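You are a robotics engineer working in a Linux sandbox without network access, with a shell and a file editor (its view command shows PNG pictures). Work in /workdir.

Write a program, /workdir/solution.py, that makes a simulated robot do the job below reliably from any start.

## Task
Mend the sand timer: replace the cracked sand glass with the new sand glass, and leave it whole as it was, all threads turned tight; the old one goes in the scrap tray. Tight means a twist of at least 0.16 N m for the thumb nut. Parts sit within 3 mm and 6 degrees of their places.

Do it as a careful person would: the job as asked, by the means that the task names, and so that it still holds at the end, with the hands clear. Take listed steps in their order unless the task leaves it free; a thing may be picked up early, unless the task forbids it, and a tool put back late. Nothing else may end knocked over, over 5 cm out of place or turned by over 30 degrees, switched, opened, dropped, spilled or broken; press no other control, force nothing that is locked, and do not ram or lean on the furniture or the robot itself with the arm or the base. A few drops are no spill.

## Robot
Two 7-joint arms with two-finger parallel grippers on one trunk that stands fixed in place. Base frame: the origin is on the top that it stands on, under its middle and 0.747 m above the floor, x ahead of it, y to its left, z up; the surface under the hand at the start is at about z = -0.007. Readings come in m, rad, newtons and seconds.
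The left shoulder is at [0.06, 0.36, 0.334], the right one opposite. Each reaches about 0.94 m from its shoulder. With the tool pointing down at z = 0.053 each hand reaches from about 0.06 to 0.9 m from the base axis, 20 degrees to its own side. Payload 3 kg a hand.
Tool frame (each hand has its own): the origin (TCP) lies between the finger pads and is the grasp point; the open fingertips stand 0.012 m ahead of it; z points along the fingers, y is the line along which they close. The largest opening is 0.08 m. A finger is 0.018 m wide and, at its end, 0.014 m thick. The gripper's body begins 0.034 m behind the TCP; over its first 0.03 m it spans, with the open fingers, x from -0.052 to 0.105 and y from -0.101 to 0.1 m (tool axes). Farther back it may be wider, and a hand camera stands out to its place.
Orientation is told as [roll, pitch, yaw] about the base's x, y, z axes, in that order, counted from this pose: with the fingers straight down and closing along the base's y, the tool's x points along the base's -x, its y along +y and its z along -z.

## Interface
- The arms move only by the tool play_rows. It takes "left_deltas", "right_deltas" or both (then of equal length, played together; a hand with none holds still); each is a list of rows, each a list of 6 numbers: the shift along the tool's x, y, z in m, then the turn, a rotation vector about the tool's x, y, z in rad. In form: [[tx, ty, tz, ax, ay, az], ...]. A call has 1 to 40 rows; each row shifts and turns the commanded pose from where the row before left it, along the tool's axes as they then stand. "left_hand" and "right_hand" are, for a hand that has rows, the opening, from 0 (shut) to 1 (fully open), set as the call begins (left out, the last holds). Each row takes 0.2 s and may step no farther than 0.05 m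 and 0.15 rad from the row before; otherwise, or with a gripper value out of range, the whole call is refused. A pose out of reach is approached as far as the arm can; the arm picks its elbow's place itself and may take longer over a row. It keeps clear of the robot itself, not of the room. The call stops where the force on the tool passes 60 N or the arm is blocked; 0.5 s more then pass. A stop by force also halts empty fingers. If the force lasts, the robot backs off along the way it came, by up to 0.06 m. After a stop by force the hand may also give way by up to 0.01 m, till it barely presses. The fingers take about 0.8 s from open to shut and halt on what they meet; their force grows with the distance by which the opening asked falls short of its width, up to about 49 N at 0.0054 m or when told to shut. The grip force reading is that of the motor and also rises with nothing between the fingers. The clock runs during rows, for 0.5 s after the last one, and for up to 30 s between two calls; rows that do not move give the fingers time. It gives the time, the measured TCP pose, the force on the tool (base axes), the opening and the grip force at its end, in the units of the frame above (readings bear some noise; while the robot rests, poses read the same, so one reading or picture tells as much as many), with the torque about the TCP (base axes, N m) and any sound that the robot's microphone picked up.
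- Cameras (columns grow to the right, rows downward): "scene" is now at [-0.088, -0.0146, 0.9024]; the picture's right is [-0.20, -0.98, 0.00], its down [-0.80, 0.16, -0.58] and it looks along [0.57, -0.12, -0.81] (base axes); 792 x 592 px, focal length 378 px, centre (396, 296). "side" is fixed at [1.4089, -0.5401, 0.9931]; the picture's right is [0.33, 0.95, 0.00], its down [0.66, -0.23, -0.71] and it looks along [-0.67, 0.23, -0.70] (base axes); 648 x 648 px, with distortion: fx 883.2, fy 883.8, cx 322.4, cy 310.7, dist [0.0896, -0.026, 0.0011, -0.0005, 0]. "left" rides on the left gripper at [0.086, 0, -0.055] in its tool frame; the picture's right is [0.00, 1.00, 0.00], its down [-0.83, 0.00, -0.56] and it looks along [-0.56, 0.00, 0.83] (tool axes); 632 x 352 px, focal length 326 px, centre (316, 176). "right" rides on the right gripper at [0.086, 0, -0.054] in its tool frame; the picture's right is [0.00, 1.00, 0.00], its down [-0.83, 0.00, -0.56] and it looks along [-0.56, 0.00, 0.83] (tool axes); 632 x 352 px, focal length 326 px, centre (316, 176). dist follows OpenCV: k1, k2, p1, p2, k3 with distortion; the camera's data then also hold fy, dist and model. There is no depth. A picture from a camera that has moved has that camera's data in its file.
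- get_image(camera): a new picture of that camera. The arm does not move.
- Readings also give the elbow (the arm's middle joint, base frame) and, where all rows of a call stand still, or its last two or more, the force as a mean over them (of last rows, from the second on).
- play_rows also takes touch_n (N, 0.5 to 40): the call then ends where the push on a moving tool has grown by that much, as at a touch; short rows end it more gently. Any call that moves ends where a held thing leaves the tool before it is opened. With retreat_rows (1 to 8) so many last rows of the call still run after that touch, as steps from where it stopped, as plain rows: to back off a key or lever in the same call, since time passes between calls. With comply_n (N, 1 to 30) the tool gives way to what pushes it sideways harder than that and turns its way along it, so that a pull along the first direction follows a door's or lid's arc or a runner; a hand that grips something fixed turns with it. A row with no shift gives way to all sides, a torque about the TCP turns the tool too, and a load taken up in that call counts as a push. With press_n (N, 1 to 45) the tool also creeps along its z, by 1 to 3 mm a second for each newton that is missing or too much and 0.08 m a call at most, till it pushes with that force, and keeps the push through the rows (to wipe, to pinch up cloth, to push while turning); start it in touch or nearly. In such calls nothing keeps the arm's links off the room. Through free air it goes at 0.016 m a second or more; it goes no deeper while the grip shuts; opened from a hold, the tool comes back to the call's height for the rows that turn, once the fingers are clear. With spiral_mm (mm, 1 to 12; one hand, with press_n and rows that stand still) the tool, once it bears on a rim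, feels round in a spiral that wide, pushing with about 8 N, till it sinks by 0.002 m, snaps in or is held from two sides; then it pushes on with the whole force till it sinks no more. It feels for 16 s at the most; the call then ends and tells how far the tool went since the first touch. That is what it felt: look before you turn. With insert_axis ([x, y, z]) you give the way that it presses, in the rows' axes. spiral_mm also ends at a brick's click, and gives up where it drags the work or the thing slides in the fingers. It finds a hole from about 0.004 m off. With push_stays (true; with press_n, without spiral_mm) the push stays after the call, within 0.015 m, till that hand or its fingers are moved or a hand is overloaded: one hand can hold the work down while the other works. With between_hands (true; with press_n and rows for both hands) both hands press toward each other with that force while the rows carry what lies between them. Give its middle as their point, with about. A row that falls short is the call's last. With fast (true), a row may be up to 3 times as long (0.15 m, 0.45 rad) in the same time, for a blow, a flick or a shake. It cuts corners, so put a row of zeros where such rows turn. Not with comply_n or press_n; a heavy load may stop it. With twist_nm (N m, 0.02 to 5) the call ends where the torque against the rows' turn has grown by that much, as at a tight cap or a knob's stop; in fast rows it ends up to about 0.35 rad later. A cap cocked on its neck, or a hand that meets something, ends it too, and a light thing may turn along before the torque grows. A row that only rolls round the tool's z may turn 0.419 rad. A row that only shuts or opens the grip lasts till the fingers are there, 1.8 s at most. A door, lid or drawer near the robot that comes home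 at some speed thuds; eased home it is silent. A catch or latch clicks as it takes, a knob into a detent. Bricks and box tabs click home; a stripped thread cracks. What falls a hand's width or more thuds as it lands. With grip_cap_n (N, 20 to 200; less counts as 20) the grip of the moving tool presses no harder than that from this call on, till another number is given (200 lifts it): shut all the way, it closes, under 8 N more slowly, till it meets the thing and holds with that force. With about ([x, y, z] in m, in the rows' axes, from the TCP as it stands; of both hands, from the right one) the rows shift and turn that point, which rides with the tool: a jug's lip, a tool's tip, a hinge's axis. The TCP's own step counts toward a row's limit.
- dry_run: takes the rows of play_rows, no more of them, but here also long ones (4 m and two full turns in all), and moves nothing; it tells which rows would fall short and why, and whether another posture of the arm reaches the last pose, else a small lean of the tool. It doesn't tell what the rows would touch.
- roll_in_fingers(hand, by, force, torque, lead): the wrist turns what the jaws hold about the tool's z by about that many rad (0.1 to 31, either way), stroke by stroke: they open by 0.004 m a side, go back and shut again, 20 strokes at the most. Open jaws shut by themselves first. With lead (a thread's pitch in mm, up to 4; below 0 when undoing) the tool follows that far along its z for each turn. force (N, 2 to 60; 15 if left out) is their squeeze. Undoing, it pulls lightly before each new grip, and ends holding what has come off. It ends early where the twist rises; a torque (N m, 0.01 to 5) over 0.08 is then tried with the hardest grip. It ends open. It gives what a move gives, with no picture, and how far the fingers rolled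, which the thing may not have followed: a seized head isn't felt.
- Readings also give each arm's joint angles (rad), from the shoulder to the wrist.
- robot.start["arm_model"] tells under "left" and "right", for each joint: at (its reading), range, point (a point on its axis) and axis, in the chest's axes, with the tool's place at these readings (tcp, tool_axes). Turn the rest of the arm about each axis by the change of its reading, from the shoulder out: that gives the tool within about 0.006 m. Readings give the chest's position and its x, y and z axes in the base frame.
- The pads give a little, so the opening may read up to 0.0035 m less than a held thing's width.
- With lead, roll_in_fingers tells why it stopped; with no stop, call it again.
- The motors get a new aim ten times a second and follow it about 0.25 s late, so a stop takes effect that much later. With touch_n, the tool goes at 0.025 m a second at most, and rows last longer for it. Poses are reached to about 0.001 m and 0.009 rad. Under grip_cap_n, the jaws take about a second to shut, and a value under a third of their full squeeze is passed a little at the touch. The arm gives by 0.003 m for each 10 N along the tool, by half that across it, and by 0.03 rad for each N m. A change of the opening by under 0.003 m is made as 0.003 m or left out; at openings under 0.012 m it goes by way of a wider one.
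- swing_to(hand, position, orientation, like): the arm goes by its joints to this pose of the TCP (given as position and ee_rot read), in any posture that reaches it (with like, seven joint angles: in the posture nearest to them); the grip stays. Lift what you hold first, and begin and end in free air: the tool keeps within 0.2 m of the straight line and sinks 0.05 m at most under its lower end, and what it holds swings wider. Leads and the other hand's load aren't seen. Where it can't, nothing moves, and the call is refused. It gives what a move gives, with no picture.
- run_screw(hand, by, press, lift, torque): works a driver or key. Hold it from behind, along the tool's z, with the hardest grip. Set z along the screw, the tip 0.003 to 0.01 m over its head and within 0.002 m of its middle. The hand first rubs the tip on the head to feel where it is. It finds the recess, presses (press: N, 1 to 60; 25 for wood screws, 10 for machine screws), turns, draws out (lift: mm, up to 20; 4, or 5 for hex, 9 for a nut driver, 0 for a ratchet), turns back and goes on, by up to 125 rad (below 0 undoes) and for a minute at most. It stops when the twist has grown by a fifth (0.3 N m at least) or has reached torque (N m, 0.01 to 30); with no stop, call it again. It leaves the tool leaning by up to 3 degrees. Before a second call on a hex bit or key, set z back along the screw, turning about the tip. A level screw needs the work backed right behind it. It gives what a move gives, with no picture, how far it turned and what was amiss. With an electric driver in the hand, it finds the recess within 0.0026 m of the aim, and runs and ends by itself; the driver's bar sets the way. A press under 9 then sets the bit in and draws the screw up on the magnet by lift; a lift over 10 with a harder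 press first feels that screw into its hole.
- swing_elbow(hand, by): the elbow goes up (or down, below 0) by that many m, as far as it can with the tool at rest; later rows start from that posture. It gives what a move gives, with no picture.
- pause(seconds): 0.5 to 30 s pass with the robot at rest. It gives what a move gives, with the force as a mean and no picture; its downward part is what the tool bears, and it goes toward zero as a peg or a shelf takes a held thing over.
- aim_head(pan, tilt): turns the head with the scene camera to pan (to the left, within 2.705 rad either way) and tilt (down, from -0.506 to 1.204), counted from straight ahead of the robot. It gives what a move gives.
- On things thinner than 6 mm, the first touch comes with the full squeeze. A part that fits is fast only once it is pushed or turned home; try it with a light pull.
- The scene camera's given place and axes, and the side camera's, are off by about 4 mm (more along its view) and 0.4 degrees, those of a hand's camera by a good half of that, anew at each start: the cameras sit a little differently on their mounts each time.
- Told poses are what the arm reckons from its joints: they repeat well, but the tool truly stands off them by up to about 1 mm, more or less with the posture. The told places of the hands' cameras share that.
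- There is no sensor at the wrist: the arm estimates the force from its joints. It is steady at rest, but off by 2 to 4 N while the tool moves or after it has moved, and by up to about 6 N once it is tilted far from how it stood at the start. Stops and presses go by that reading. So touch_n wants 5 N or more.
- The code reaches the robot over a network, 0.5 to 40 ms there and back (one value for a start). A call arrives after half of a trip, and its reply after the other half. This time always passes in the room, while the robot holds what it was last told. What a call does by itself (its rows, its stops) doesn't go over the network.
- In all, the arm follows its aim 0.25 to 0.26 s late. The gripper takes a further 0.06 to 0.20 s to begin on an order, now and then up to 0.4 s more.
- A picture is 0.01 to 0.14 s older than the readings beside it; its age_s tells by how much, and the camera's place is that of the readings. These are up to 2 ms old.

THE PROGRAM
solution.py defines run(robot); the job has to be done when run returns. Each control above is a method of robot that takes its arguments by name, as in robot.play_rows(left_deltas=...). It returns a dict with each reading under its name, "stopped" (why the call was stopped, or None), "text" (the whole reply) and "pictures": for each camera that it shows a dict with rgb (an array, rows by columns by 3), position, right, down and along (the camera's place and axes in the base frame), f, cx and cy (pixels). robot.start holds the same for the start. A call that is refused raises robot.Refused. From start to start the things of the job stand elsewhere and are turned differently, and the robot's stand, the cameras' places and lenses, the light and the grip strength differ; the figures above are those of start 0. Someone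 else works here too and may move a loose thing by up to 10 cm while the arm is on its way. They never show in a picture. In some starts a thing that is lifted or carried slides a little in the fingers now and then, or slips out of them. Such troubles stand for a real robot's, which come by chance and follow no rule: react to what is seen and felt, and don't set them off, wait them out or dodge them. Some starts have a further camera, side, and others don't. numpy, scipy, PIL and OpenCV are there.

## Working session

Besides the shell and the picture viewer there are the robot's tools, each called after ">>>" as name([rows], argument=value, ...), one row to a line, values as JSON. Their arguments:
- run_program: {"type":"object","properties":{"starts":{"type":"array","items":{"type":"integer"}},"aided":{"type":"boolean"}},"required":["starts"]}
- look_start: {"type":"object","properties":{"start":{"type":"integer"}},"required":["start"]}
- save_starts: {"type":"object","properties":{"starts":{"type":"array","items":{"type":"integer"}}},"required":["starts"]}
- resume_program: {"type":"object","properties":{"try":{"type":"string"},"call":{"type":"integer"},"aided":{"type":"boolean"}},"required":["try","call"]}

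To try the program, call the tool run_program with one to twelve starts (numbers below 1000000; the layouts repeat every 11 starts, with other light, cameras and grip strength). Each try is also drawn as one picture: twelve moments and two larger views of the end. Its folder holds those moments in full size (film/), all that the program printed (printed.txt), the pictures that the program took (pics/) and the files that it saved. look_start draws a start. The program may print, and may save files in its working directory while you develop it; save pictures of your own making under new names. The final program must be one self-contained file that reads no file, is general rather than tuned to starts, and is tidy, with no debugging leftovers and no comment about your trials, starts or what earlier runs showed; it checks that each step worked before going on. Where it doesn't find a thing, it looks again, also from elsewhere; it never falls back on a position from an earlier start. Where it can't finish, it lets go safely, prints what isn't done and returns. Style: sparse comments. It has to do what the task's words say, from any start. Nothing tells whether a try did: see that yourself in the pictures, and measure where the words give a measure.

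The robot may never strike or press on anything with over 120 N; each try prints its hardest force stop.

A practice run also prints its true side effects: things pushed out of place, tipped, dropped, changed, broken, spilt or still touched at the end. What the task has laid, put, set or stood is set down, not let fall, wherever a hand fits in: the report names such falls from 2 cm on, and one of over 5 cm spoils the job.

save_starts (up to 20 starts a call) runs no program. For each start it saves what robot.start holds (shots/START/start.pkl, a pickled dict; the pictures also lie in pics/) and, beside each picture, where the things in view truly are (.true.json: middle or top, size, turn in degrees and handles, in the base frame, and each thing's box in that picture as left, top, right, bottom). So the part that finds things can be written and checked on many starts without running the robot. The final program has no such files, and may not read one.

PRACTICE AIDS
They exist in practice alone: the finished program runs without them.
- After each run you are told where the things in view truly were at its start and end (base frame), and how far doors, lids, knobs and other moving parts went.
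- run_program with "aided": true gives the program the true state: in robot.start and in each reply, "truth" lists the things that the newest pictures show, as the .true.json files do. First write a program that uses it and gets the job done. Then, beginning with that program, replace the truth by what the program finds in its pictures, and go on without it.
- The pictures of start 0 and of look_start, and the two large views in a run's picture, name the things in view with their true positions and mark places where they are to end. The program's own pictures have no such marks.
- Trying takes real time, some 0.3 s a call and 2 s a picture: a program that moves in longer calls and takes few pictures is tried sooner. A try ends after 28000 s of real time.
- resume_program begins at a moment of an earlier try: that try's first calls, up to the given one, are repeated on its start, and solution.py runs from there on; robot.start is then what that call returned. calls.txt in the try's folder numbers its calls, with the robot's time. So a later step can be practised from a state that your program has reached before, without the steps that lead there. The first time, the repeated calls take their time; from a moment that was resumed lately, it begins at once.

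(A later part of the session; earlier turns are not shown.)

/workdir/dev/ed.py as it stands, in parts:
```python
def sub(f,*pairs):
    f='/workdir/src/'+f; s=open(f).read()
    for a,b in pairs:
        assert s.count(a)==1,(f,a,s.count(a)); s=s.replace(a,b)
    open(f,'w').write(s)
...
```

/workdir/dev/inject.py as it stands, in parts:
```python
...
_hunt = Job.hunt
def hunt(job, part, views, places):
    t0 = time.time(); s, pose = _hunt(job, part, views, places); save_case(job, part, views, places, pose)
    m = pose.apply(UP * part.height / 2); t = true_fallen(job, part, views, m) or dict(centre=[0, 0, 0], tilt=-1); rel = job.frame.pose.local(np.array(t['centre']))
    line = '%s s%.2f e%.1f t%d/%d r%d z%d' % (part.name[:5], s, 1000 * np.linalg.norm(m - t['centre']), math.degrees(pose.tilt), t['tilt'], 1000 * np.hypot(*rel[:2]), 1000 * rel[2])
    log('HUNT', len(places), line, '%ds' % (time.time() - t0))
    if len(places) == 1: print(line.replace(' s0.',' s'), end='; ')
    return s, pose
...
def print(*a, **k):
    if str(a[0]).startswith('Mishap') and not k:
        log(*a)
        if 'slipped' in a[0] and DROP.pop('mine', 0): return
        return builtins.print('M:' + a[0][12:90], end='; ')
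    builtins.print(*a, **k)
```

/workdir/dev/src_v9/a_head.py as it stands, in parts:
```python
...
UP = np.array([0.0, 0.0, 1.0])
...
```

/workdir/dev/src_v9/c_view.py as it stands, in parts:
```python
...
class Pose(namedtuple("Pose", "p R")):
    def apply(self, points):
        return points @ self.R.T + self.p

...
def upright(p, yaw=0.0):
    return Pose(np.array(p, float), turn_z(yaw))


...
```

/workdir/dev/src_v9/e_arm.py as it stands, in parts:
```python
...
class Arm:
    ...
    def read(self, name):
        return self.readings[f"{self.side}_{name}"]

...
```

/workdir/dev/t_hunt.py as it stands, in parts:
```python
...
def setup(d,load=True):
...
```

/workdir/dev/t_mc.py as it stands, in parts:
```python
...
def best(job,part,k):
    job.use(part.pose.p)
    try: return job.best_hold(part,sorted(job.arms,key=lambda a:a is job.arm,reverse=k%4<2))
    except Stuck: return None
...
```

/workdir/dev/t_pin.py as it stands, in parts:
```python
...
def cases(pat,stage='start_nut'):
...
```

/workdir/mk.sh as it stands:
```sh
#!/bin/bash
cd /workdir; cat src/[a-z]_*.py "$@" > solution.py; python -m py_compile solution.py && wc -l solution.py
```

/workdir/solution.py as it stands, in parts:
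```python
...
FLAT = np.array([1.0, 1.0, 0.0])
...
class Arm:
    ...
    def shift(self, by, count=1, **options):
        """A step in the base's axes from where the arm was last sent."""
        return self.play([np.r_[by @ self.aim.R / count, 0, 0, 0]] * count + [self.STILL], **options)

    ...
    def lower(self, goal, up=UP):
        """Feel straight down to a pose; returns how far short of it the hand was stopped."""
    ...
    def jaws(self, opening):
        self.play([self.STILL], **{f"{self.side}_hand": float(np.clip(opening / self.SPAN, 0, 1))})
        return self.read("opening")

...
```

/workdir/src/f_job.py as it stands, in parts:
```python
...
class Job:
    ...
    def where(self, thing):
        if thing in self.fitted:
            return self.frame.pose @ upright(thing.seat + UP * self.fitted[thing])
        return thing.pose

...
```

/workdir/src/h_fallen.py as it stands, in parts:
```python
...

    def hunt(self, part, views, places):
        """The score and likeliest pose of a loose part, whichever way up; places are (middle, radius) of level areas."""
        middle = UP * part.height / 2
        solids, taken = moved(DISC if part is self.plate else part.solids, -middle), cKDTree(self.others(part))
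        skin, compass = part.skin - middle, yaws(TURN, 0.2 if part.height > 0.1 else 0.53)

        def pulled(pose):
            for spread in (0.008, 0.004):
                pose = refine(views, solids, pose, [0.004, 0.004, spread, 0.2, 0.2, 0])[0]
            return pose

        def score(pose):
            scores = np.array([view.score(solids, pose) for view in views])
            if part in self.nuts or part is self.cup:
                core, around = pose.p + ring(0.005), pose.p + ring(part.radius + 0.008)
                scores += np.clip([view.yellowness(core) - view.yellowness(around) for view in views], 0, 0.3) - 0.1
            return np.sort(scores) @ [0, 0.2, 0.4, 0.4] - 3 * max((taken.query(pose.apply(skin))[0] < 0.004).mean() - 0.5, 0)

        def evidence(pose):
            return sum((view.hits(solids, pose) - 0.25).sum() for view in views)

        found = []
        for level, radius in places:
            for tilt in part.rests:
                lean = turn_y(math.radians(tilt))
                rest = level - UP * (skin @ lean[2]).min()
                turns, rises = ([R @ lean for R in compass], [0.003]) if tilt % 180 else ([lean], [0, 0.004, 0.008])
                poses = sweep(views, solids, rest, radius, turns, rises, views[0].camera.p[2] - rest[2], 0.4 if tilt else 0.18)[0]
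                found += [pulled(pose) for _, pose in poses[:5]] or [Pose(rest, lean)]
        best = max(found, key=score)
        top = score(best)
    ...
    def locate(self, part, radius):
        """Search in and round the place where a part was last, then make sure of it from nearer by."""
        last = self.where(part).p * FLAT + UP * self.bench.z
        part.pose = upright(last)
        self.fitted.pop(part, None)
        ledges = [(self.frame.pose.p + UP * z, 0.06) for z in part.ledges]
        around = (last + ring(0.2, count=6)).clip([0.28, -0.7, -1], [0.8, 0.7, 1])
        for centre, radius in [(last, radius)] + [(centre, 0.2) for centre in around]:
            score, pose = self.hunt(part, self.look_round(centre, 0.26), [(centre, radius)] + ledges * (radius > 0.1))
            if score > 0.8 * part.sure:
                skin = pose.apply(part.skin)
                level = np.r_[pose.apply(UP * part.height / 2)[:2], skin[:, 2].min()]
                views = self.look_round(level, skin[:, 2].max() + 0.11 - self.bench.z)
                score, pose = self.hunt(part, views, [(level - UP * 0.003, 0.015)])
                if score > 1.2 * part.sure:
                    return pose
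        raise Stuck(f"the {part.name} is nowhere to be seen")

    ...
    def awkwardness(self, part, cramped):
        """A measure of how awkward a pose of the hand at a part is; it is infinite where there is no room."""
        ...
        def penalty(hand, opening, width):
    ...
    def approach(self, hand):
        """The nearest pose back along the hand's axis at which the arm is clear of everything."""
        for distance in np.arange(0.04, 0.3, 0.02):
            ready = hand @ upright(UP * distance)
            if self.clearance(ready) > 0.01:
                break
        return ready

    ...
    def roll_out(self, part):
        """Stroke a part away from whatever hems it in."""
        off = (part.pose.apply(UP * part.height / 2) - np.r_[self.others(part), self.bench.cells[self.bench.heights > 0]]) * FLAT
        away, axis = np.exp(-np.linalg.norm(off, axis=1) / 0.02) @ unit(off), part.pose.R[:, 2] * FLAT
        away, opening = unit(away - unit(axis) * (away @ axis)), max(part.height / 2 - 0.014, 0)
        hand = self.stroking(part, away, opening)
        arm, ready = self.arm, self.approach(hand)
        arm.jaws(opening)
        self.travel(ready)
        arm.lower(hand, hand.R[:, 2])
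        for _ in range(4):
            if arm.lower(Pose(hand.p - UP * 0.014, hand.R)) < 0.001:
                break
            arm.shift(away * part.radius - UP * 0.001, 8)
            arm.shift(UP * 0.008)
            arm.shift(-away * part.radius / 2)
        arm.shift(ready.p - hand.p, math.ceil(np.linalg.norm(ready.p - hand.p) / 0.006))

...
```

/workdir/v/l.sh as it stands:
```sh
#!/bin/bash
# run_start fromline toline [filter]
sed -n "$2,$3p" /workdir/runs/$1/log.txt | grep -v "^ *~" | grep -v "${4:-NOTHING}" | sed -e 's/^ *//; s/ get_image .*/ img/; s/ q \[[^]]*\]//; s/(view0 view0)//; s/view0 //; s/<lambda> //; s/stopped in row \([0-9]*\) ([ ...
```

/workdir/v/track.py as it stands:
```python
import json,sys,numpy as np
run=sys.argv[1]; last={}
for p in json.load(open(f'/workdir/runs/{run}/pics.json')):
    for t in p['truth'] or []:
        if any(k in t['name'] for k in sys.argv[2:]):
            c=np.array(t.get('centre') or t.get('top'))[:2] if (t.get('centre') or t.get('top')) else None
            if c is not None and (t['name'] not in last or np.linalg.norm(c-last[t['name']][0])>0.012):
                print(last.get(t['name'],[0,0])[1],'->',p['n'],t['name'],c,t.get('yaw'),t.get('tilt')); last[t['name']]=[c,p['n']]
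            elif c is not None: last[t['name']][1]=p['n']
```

```bash
cd /workdir && export OMP_NUM_THREADS=1 OPENBLAS_NUM_THREADS=1 && cat > /tmp/e6.py <<'EOF'
exec(open('/workdir/dev/ed.py').read())
sub('h_fallen.py',
("def hunt(self, part, views, places):", "def hunt(self, part, views, places, guesses=()):"),
("""
        def pulled(pose):""", """        twins = [self.where(t).apply(middle) for t in self.things if t is not part and t.height == part.height]

        def pulled(pose):"""),
("""            return np.sort(scores) @ [0, 0.2, 0.4, 0.4] - 3 * max((taken.query(pose.apply(skin))[0] < 0.004).mean() - 0.5, 0)
""", """            shared = (taken.query(pose.apply(skin))[0] < 0.004).mean()
            mistaken = any(np.linalg.norm(pose.p - twin) < part.radius for twin in twins)
            return np.sort(scores) @ [0, 0.2, 0.4, 0.4] - 3 * max(shared - 0.5, 0) - mistaken
"""),
("""        found = []
        for level, radius in places:""", """        found = [pulled(pose @ upright(middle)) for pose in guesses]
        for level, radius in places:"""),
("[(level - UP * 0.003, 0.015)])", "[(level - UP * 0.003, 0.015)], [pose])"))
EOF
python /tmp/e6.py && ./mk.sh && sed -i 's/^def hunt(job, part, views, places):/def hunt(job, part, views, places, *g):/; s/_hunt(job, part, views, places);/_hunt(job, part, views, places, *g);/' dev/inject.py && cat > dev/t_hunt2.py <<'EOF'
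# second-stage cases, seeded by the case before
exec(open('/workdir/dev/t_hunt.py').read().split("def one")[0])
def one(a):
    prev,d=a; job,part,views,c=setup(d); t0=time.time(); out=[]
    for g in ((),[Pose(*prev['found'])]):
        s,pose=job.hunt(part,views,d['places'],g); m=pose.apply(UP*part.height/2)
        t=min(c,key=lambda t:np.linalg.norm(m-t['centre'])) if c else dict(centre=[0,0,0],tilt=-1)
        out.append('s%.2f e%.1f t%d/%d'%(s,np.linalg.norm(m-t['centre'])*1000,math.degrees(pose.tilt),t['tilt']))
    return '%s %s %s'%(d['id'],part.name[:5],' | '.join(out))
if __name__=='__main__':
    from multiprocessing import Pool
    D=list(cases(sys.argv[1])); D=[(p,d) for p,d in zip(D,D[1:]) if d['places'][0][1]<0.02 and any(a in d['part'] for a in sys.argv[2:])]
    with Pool(2) as P:
        for l in P.imap(one,D): print(l,flush=True)
EOF
timeout 570 python dev/t_hunt2.py '0[45][6890]*' cracked
```

```text
1842 solution.py
046s44c0883 crack s0.59 e1.1 t179/0 | s0.61 e1.1 t179/0
046s46c0952 crack s0.43 e0.7 t98/98 | s0.53 e0.7 t98/98
046s46c0994 crack s0.50 e1.0 t179/180 | s0.52 e1.0 t179/180
046s48c0864 crack s0.42 e2.1 t107/71 | s0.42 e2.1 t107/71
046s48c0904 crack s0.50 e1.7 t89/90 | s0.50 e1.7 t89/90
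046s48c0940 crack s0.47 e2.0 t179/180 | s0.50 e2.0 t179/180
046s49c1275 crack s0.56 e1.7 t179/0 | s0.57 e1.7 t179/0
046s51c0939 crack s0.44 e0.7 t89/90 | s0.44 e0.7 t89/90
046s51c0976 crack s0.50 e1.0 t179/0 | s0.51 e1.0 t179/0
046s52c0913 crack s0.48 e1.9 t179/0 | s0.49 e1.9 t179/0
046s53c0842 crack s0.48 e1.3 t89/90 | s0.48 e1.3 t89/90
048s41c0621 crack s0.48 e0.6 t89/90 | s0.48 e0.6 t89/90multiprocessing.pool.RemoteTraceback: 
"""
Traceback (most recent call last):
  File "/workdir/dev/t_hunt2.py", line 4, in one
    prev,d=a; job,part,views,c=setup(d); t0=time.time(); out=[]
                               ~~~~~^^^
  File "<string>", line 16, in setup
  File "/workdir/v/pic.py", line 5, in pic
    assert len(P)==len(F),(len(P),len(F))
           ^^^^^^^^^^^^^^
AssertionError: (8, 9)
"""

The above exception was the direct cause of the following exception:

Traceback (most recent call last):
  File "/workdir/dev/t_hunt2.py", line 14, in <module>
    for l in P.imap(one,D): print(l,flush=True)
             ~~~~~~^^^^^^^
AssertionError: (8, 9)
```

```bash
cd /workdir && export OMP_NUM_THREADS=1 OPENBLAS_NUM_THREADS=1 && cat v/pic.py; ls runs/049_start41/pics | head -30; sed -i 's/    assert len(P)==len(F),(len(P),len(F))/    F=F[len(F)-len(P):]/' v/pic.py; timeout 570 python dev/t_hunt2.py '0[45][90]*' cracked
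```

```text
import json,glob
def pic(run,n):
    P=[p for p in json.load(open(f'/workdir/runs/{run}/pics.json')) if p['name']=='get_image']
    F=sorted((f for f in glob.glob(f'/workdir/runs/{run}/pics/*.png') if not f.split('/')[-1].startswith('000_')),key=lambda f:int(f.split('/')[-1].split('_')[0]))
    assert len(P)==len(F),(len(P),len(F))
    i=min(range(len(P)),key=lambda i:abs(P[i]['n']-n)); return F[i],P[i]
if __name__=='__main__':
    import sys; from mont import mont
    ns=list(map(int,sys.argv[3:])); mont([pic(sys.argv[1],n)[0] for n in ns],int(sys.argv[2]),'/tmp/m.png',1,[str(pic(sys.argv[1],n)[1]['n']) for n in ns])
676_right.json
676_right.png
680_right.json
680_right.png
682_right.json
682_right.png
684_right.json
684_right.png
686_right.json
686_right.png
690_right.json
690_right.png
695_right.json
695_right.png
699_right.json
699_right.png
703_right.json
703_right.png
049s41c0026 crack s0.47 e1.0 t89/90 | s0.47 e1.0 t89/90
050s41c0027 crack s0.33 e3.4 t87/90 | s0.45 e0.9 t89/90
050s41c0051 crack s0.23 e207.9 t14/90 | s0.24 e207.9 t14/90
050s41c0074 crack s0.18 e165.1 t109/90 | s0.18 e165.1 t109/90
050s41c0113 crack s0.52 e356.3 t179/90 | s0.52 e356.3 t179/90
```

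```bash
cd /workdir && ./mk.sh dev/tail.py dev/inject.py dev/m_resume.py
```

```text
2013 solution.py
```

>>> resume_program(try="048_start41", call=621, aided=true)

```text
start 41: the program ran to its end; ended at 1684 s after 303 calls; force stops 0; side effects: none; picture: runs/051_start41/film.png
truly, at the start (base frame, m): timer frame middle [0.498, -0.215, 0.075], turned 59.0 degrees; new sand glass middle [0.362, -0.012, 0.056], turned -26.0 degrees; top plate middle [0.498, -0.215, 0.154], turned 59.0 degrees; thumb nut middle [0.459, -0.192, 0.161], turned 59.0 degrees; thumb nut middle [0.497, -0.26, 0.16], turned 59.0 degrees; thumb nut middle [0.537, -0.193, 0.161], turned 59.0 degrees; cracked sand glass middle [0.498, -0.215, 0.078], turned 59.0 degrees; scrap tray top [0.661, -0.448, -0.006], turned 126.0 degrees; timer leaflet middle [0.249, -0.305, 0.123], turned 130.0 degrees; spares board middle [0.33, 0.028, -0.003], turned 119.0 degrees; scrap tray middle [0.661, -0.448, 0.005], turned 126.0 degrees
truly, at the end (base frame, m): timer frame middle [0.503, -0.211, 0.075], turned 10.0 degrees; new sand glass middle [0.362, -0.012, 0.056], turned -26.0 degrees; cork cup middle [0.74, -0.3, -0.004], turned 61.0 degrees; top plate middle [0.7, -0.62, 0.003], turned 34.0 degrees; thumb nut middle [0.801, -0.379, 0.0], turned 130.0 degrees; thumb nut middle [0.601, -0.58, 0.0], turned 131.0 degrees; thumb nut middle [0.741, -0.52, 0.0], turned -108.0 degrees; cracked sand glass middle [0.663, -0.45, 0.052], turned -56.0 degrees; scrap tray top [0.661, -0.448, -0.006], turned 126.0 degrees
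crack s46 e1.1 t89/90 r198 z23; crack s43 e1.6 t89/90 r188 z22; crack s43 e2.4 t90/90 r171 z22; crack s42 e2.4 t89/90 r144 z22; crack s50 e1.2 t90/90 r171 z23; crack s50 e0.5 t90/90 r171 z23; crack s47 e0.7 t179/0 r198 z57; crack s51 e1.0 t179/0 r198 z57; ["the new glass isn't in its place", "the cup isn't in its place", "the top plate isn't in its place", "the first thumb nut hasn't been tightened", "the second thumb nut hasn't been tightened", "the third thumb nut hasn't been tightened"]
done 303 calls 1683.5 s
```

```bash
cd /workdir && grep -n "HUNT\|> roll_out\|> pick_up\|> lay_down\|stroking\|Mishap\|= recognise.*cracked" runs/051_start41/log.txt | cut -c1-200; n=$(grep -n "> roll_out" runs/051_start41/log.txt | head -1 | cut -d: -f1); W=170 v/l.sh 051_start41 $n $((n+75))
```

```text
28:   HUNT 2 crack s0.39 e1.2 t89/90 r198 z23 128s
55:   HUNT 1 crack s0.46 e1.1 t89/90 r198 z23 6s
65:  > roll_out cracked glass
66:   = stroking cracked glass [876.7,481.0,0.0] 0.044 -> [300.2,-189.1,57.7]y-151.2t34.4 
115:   HUNT 2 crack s0.41 e1.9 t90/90 r188 z22 134s
146:   HUNT 1 crack s0.43 e1.6 t89/90 r188 z22 6s
156:  > roll_out cracked glass
157:   = stroking cracked glass [872.2,489.2,0.0] 0.044 -> [309.3,-184.3,59.3]y-150.7t17.2 
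216:   HUNT 2 crack s0.44 e2.4 t90/90 r171 z22 134s
242:   HUNT 1 crack s0.43 e2.4 t90/90 r171 z22 7s
252:  > roll_out cracked glass
253:   = stroking cracked glass [870.0,493.0,0.0] 0.044 -> [332.7,-170.2,58.3]y29.5t34.4 
313:   HUNT 2 crack s0.48 e3.0 t90/90 r144 z22 142s
342:   HUNT 1 crack s0.42 e2.4 t89/90 r144 z22 7s
352:  > pick_up cracked glass (2.284 [389.4,-170.6,20.8]y-59.4t15.8 0.046 0.06 [-86.7,0.0,1.6]y180.0t95.0)
368:  > lay_down cracked glass
407:   HUNT 1 crack s0.50 e1.2 t90/90 r171 z23 16s
439:   HUNT 1 crack s0.50 e0.5 t90/90 r171 z23 7s
444:  > pick_up cracked glass (0.6506 [543.3,-28.5,19.3]y40.0t24.8 0.046 0.06 [26.3,0.0,-18.3]y0.0t65.0)
458:  > lay_down cracked glass
503:   HUNT 1 crack s0.47 e0.7 t179/0 r198 z57 18s
525:   HUNT 1 crack s0.51 e1.0 t179/0 r198 z57 7s
550:  = recognise view270 cracked glass 0.008 -> True s0.35 [540.8,-21.7,-9.7]y0.0
612: = recognise view297 cracked glass 0.008 -> True s0.41 [662.3,-451.7,-5.7]y-39.7
> roll_out cracked glass
= stroking cracked glass [876.7,481.0,0.0] 0.044 -> [300.2,-189.1,57.7]y-151.2t34.4 
31 _hand=0.55 [516.3,609.6,419.7] [0.0,-0.1,28.8] F [0.5,0.8,-2.5] Tz-0.21 H [0.5,3.5,-0.2] o43.9 g0
32 [379.1,-145.6,197.5] [-0.1,-34.5,-151.2] F [2.7,2.0,-2.4] Tz-0.31 H [0.8,3.5,-0.2] o43.9 g0
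. 33 swing_to left [0.63,0.40,0.25,1.92,0.58,1.04,-2.13]
34 [379.1,-145.9,189.6] [-0.1,-34.7,-151.1] F [0.6,2.2,-1.3] Tz0.00 H [1.0,3.4,-0.2] o43.9 g0
35 [340.5,-167.2,124.1] [-0.1,-34.7,-151.1] F [2.3,-0.4,-1.7] Tz-0.14 H [0.6,3.3,-0.1] o43.9 g0
36 [307.3,-185.0,69.2] [-0.1,-34.7,-151.1] F [1.7,2.6,-1.6] Tz-0.04 H [0.8,3.4,-0.1] o43.9 g0 TOUCH35
37 [300.1,-189.5,57.6] [-0.1,-34.7,-151.1] F [2.9,-0.7,-1.6] Tz-0.38 H [0.9,3.3,-0.1] o43.9 g0
= lower [300.2,-189.1,57.7]y-151.2t34.4 [495.0,271.6,825.3] -> -0.000279 
38 [299.9,-189.2,43.7] [-0.1,-34.7,-151.1] F [1.7,2.1,-2.1] Tz-0.13 H [0.7,3.2,0.0] o43.9 g0
= lower [300.2,-189.1,43.7]y-151.2t34.4 -> -3.393e-05 
39 [379.5,-145.4,175.2] [-0.1,-34.7,-151.1] F [1.2,0.8,-4.0] Tz-0.23 H [0.8,3.3,-0.1] o43.9 g0
> locate cracked glass 0.2
> look_round [332.7,-237.5,-9.7] 0.26
40 [378.4,-145.9,325.5] [0.1,-34.4,-151.2] F [1.8,0.1,-2.2] Tz-0.31 H [0.8,3.4,0.0] o43.9 g0
. 41 swing_to left [0.80,0.23,0.04,1.82,0.60,1.29,-2.03]
42 [360.7,-114.8,329.8] [0.1,-34.4,-151.2] F [0.9,1.5,-2.0] Tz-0.11 H [0.9,3.3,0.1] o43.9 g0
43 [360.7,-114.7,333.0] [0.1,-34.4,-151.2] F [-0.1,1.8,-2.0] Tz-0.23 H [0.9,3.3,0.0] o43.9 g0
44 [516.5,610.0,420.1] [-0.2,-0.1,28.5] F [2.0,0.2,-1.2] Tz-0.31 H [0.9,3.6,-0.4] o43.9 g0
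. 45 swing_to left [-0.47,-0.13,-0.03,1.99,0.00,1.28,-0.01]
46 _hand=1 [516.5,-609.3,419.8] [-0.1,0.2,-28.4] F [0.7,3.4,-0.4] Tz0.12 H [0.9,-0.1,1.8] o79.6 g0
47 [400.6,-95.3,258.0] [-0.2,20.0,-43.0] F [-0.6,2.5,-0.9] Tz0.10 H [-0.4,0.3,0.1] o79.6 g0
. 48 swing_to right [0.44,-0.19,0.10,2.48,0.43,0.99,1.03]
49 [403.2,-94.8,250.8] [0.2,20.1,-43.3] F [-0.9,2.4,-1.4] Tz0.11 H [-0.1,0.7,0.5] o79.6 g0
. 50 img
51 [401.3,-204.7,250.1] [0.1,19.9,23.6] F [-0.9,3.1,0.0] Tz-0.05 H [-0.2,0.7,0.3] o79.6 g0
. 52 img
53 [498.0,-274.3,250.5] [0.1,20.0,102.0] F [-0.1,2.3,-0.6] Tz-0.01 H [-0.1,0.7,0.3] o79.6 g0
. 54 img
55 [534.8,-163.4,249.9] [0.3,20.2,-166.3] F [0.7,1.7,0.3] Tz0.02 H [-0.1,0.7,0.3] o79.6 g0
. 56 img
= look_round [332.7,-237.5,-9.7] 0.26 -> (view50 view52 view54 view56) 
HUNT 2 crack s0.41 e1.9 t90/90 r188 z22 134s
> look_round [317.5,-180.6,-9.4] 0.157
57 _hand=1 [534.8,-163.5,250.0] [0.2,20.2,-166.4] F [0.7,1.9,0.0] Tz0.02 H [0.0,0.5,0.2] o79.6 g0
58 [445.4,-101.2,212.2] [0.2,20.1,-155.1] F [0.6,2.2,-0.3] Tz0.09 H [0.1,0.8,0.1] o79.6 g0
59 [445.3,-101.3,197.9] [0.2,20.1,-155.1] F [0.7,2.4,-0.2] Tz0.02 H [0.0,0.6,0.3] o79.6 g0
. 60 img
61 [446.3,-101.8,197.9] [0.2,20.1,-155.1] F [0.1,2.5,-0.4] Tz0.02 H [0.1,0.6,0.4] o79.6 g0
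62 [411.9,-179.3,193.8] [0.1,20.0,118.1] F [0.6,3.5,0.3] Tz-0.07 H [-0.7,0.3,0.2] o79.6 g0
63 [412.7,-179.2,190.9] [0.1,20.0,118.2] F [0.6,3.9,0.3] Tz-0.06 H [-0.8,0.4,0.3] o79.6 g0
. 64 img
65 [412.5,-179.3,193.7] [0.1,20.0,118.2] F [0.7,3.7,0.1] Tz-0.07 H [-0.6,0.3,0.3] o79.6 g0
66 [327.3,-173.8,199.0] [0.0,20.2,34.2] F [0.7,3.6,-0.6] Tz-0.08 H [-0.7,0.7,0.5] o79.6 g0
67 [327.0,-173.7,199.0] [0.0,20.2,34.2] F [0.5,3.6,-0.7] Tz-0.07 H [-0.7,0.7,0.6] o79.6 g0
. 68 img
69 [327.1,-173.7,199.0] [0.0,20.2,34.2] F [0.5,3.6,-0.6] Tz-0.07 H [-0.7,0.5,0.5] o79.6 g0
70 [343.0,-100.1,177.1] [-0.4,20.2,-38.4] F [0.2,3.8,-0.6] Tz0.06 H [-1.1,1.0,0.6] o79.6 g0
```

```bash
cd /workdir && cd v && python track.py 051_start41 "timer frame" | head; cd ..;  W=190 v/l.sh 051_start41 252 285; echo; W=190 v/l.sh 051_start41 352 384
```

```text
0 -> 5 timer frame [ 0.5   -0.215] 16.0 0
> roll_out cracked glass
= stroking cracked glass [870.0,493.0,0.0] 0.044 -> [332.7,-170.2,58.3]y29.5t34.4 
124 _hand=0.55 [516.2,-609.5,419.9] [0.2,0.1,-28.5] F [-1.3,3.0,0.1] Tz-0.04 H [-1.0,2.0,-0.2] o43.4 g0
125 [411.1,-125.4,204.5] [-0.1,34.5,29.4] F [-1.1,2.6,-1.2] Tz0.14 H [-0.2,0.9,-0.7] o43.4 g0
. 126 swing_to right [0.49,0.16,0.08,2.17,0.02,1.40,0.05]
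127 [411.4,-125.5,190.0] [0.0,34.5,29.3] F [-0.8,2.2,0.1] Tz0.23 H [-0.8,0.0,-2.6] o43.4 g0
128 [372.2,-147.9,123.7] [0.0,34.5,29.4] F [-0.5,3.3,-0.3] Tz0.18 H [-0.8,0.4,-2.5] o43.4 g0
129 [332.9,-170.4,58.5] [0.0,34.5,29.4] F [-0.9,3.0,-1.4] Tz0.10 H [-0.9,0.3,-2.7] o43.4 g0
130 [332.9,-170.4,58.6] [0.0,34.5,29.4] F [-0.9,3.0,-1.5] Tz0.10 H [-0.9,0.2,-2.6] o43.4 g0
= lower [332.7,-170.2,58.3]y29.5t34.4 [491.2,278.4,825.3] -> 0.000309 
131 [332.7,-170.5,51.5] [0.0,34.5,29.3] F [-1.6,3.9,0.7] Tz0.25 H [-0.7,0.2,-2.6] o43.4 g0 TOUCH6
132 [333.0,-170.3,51.5] [0.0,34.5,29.3] F [-1.5,3.8,0.5] Tz0.26 H [-1.0,0.3,-2.5] o43.4 g0 TOUCH2
= lower [332.7,-170.2,44.3]y29.5t34.4 -> 0.007225 
133 [353.7,-158.9,51.2] [0.0,34.5,29.4] F [-1.9,2.7,2.1] Tz0.19 H [-0.9,0.2,-2.6] o43.7 g0
134 [353.2,-159.2,58.4] [0.0,34.5,29.4] F [-1.7,2.6,0.3] Tz0.09 H [-0.7,0.2,-2.6] o43.4 g0
135 [343.0,-164.5,58.3] [0.0,34.5,29.4] F [-2.1,2.1,-1.1] Tz0.18 H [-0.7,0.3,-2.7] o43.4 g0
136 [343.3,-164.2,50.0] [-0.1,34.5,29.3] F [-1.7,3.6,-0.1] Tz0.38 H [-0.7,0.2,-2.5] o43.4 g0 TOUCH7
137 [343.1,-164.3,49.7] [0.0,34.5,29.4] F [-1.4,4.1,-0.1] Tz0.32 H [-0.8,0.1,-2.5] o43.4 g0 TOUCH2
= lower [332.7,-170.2,44.3]y29.5t34.4 -> 0.005425 
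138 [363.5,-152.7,49.1] [-0.2,34.2,29.2] F [-2.5,1.9,1.1] Tz0.01 H [-0.9,0.3,-2.6] o43.4 g0
139 [363.5,-152.8,57.2] [0.0,34.4,29.3] F [-0.5,2.7,0.5] Tz-0.02 H [-0.8,0.3,-2.6] o43.4 g0

> pick_up cracked glass (2.284 [389.4,-170.6,20.8]y-59.4t15.8 0.046 0.06 [-86.7,0.0,1.6]y180.0t95.0)
173 _hand=0.75 [516.7,609.7,419.8] [0.1,0.0,28.5] F [1.5,-0.4,-0.8] Tz-0.24 H [-0.3,2.2,-0.5] o60.1 g0
174 [412.5,-141.3,162.0] [-15.0,-4.8,-59.5] F [0.7,0.3,-1.4] Tz-0.11 H [-0.2,2.3,-0.9] o60.1 g0
. 175 swing_to left [0.68,0.41,0.24,2.00,0.27,0.71,-0.35]
176 [414.8,-142.3,155.7] [-14.9,-4.7,-59.5] F [0.6,1.0,-2.9] Tz-0.23 H [-0.2,2.1,-0.9] o60.1 g0
177 [400.2,-158.2,78.2] [-15.0,-4.7,-59.5] F [0.8,1.4,-1.3] Tz-0.26 H [-0.1,2.3,-0.8] o60.1 g0
178 [388.8,-171.0,18.8] [-15.0,-4.7,-59.4] F [0.5,0.5,-0.2] Tz-0.24 H [-0.2,2.1,-0.8] o60.1 g0
= lower [389.4,-170.6,20.8]y-59.4t15.8 [182.3,202.2,962.2] -> -0.002084 
179 _hand=0 [388.9,-171.0,18.8] [-15.0,-4.7,-59.4] F [0.6,0.5,-0.1] Tz-0.24 H [-0.2,2.2,-0.7] o45.5 g33
180 [414.5,-142.7,153.1] [-15.0,-4.8,-59.4] F [1.3,0.3,-3.7] Tz-0.33 H [-0.3,2.0,-0.9] o45.5 g33
> lay_down cracked glass
= free_place cracked glass ([28.5,-0.0,29.2]y0.0t5.0 [29.0,-0.0,25.0]y180.0t20.1) [520.0,-40.0,-9.7]y40.0
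181 [414.2,-142.8,161.2] [-15.0,-4.7,-59.5] F [-0.6,0.2,-3.0] Tz-0.34 H [-0.2,1.9,-0.8] o45.5 g33
. 182 swing_to left [0.93,0.41,-0.02,1.99,0.42,0.74,-0.45]
183 [541.2,-21.2,168.4] [0.2,-4.9,39.8] F [-2.2,-0.3,-1.1] Tz-0.13 H [-0.2,2.1,-0.8] o45.5 g32
. 184 swing_to left [0.84,0.40,-0.16,1.98,-0.04,0.75,1.42]
185 [541.8,-21.5,64.3] [0.1,-5.0,39.9] F [0.1,0.6,0.0] Tz-0.42 H [-0.3,2.3,-0.9] o45.5 g33
186 [541.8,-22.3,18.9] [0.1,-5.0,39.9] F [0.3,-1.4,0.1] Tz-0.04 H [-0.5,2.3,-1.0] o45.5 g33 TOUCH26
187 [541.9,-23.0,19.0] [0.1,-5.0,39.9] F [0.6,0.6,-0.7] Tz-0.12 H [-0.5,2.2,-0.8] o45.5 g33 TOUCH3
= lower [541.8,-21.7,15.5]y40.0t5.0 -> 0.003523 
188 _hand=0.7687 [541.9,-23.0,18.9] [0.1,-5.0,39.9] F [1.0,0.5,-0.9] Tz-0.11 H [-0.4,2.1,-1.0] o61.6 g0
```

```bash
cd /workdir && grep -o "^ *\. [0-9]* get_image [a-z]* .*" runs/051_start41/log.txt | sed -E 's/^ *\. ([0-9]+) get_image [a-z]+ .*(timer\[[^ ]*).*/\1 \2/' | grep timer | awk '{if($2!=p) print prev, "->", $0; p=$2; prev=$1}'
```

```text
 -> 5 timer[500,-215,75]y16
120 -> 147 timer[503,-211,75]y10
```

```bash
cd /workdir && W=190 v/l.sh 051_start41 286 300; ls runs/051_start41/film
```

```text
140 [353.3,-159.1,56.8] [0.0,34.4,29.4] F [0.1,2.3,0.9] Tz0.08 H [-0.9,0.1,-2.6] o43.4 g0
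141 [353.2,-158.7,44.2] [0.0,34.5,29.4] F [-0.9,2.1,0.7] Tz0.14 H [-0.9,0.3,-2.4] o43.4 g0
= lower [332.7,-170.2,44.3]y29.5t34.4 -> -7.452e-05 
142 [430.9,-114.5,175.9] [0.0,34.5,29.3] F [-1.3,3.8,0.1] Tz0.05 H [-0.8,0.2,-2.4] o43.4 g0
> locate cracked glass 0.2
> look_round [308.7,-117.2,-9.7] 0.26
143 _hand=1 [430.9,-114.5,175.9] [0.0,34.5,29.3] F [-1.4,3.8,0.1] Tz0.05 H [-0.8,0.1,-2.5] o79.6 g0
144 [432.3,-114.3,198.6] [0.0,34.4,29.3] F [-0.7,1.9,-0.1] Tz-0.01 H [-0.9,-0.1,-2.6] o79.6 g0
145 [302.4,-1.4,249.7] [0.2,20.0,-24.9] F [0.2,2.8,-0.4] Tz0.03 H [-0.8,0.5,-2.2] o79.6 g0
00_946s.png
01_996s.png
02_1050s.png
03_1120s.png
04_1180s.png
05_1243s.png
06_1309s.png
07_1378s.png
08_1452s.png
09_1532s.png
10_1619s.png
11_1684s.png
```

```bash
cd /workdir && export OMP_NUM_THREADS=1 OPENBLAS_NUM_THREADS=1 && cat > /tmp/e7.py <<'EOF'
exec(open('/workdir/dev/ed.py').read())
sub('h_fallen.py',
("""        arm, ready = self.arm, self.approach(hand)
        arm.jaws(opening)""", """        arm, ready, penalty, stroke = self.arm, self.approach(hand), self.awkwardness(part, True), away * part.radius
        arm.jaws(opening)"""),
("""            if arm.lower(Pose(hand.p - UP * 0.014, hand.R)) < 0.001:
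                break
            arm.shift(away * part.radius - UP * 0.001, 8)
            arm.shift(UP * 0.008)
            arm.shift(-away * part.radius / 2)""", """            if (arm.lower(Pose(hand.p - UP * 0.014, hand.R)) < 0.001
                    or penalty(Pose(np.r_[arm.aim.p[:2], hand.p[2]] + stroke, hand.R), opening, opening) == math.inf):
                break
            arm.shift(stroke - UP * 0.001, 8)
            arm.shift(UP * 0.008)
            arm.shift(-stroke / 2)"""),
("last = self.where(part).p * FLAT + UP * self.bench.z", "last = self.where(part).apply(UP * part.height / 2) * FLAT + UP * self.bench.z"))
EOF
python /tmp/e7.py && ./mk.sh && sed -i 's/    try: return job.best_hold/    try: return job.best_hold/' dev/t_mc.py && cp solution.py /tmp/sol_clean.py && head -5 dev/vis.py
```

```text
1843 solution.py
import sys,json,glob,pickle
sys.path[:0]=['/workdir/dev','/workdir/v']
exec(''.join(open(f).read() for f in sorted(glob.glob('/workdir/src/[a-z]_*.py'))))
import ov
from ds import pics
```

```bash
cd /workdir && export OMP_NUM_THREADS=1 OPENBLAS_NUM_THREADS=1 && (nohup python dev/t_mc.py > /tmp/mc.txt 2>&1 &) ; ./mk.sh dev/tail.py dev/inject.py; rm -rf dev/src_v9; cp -r src dev/src_v9
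```

```text
1993 solution.py
```

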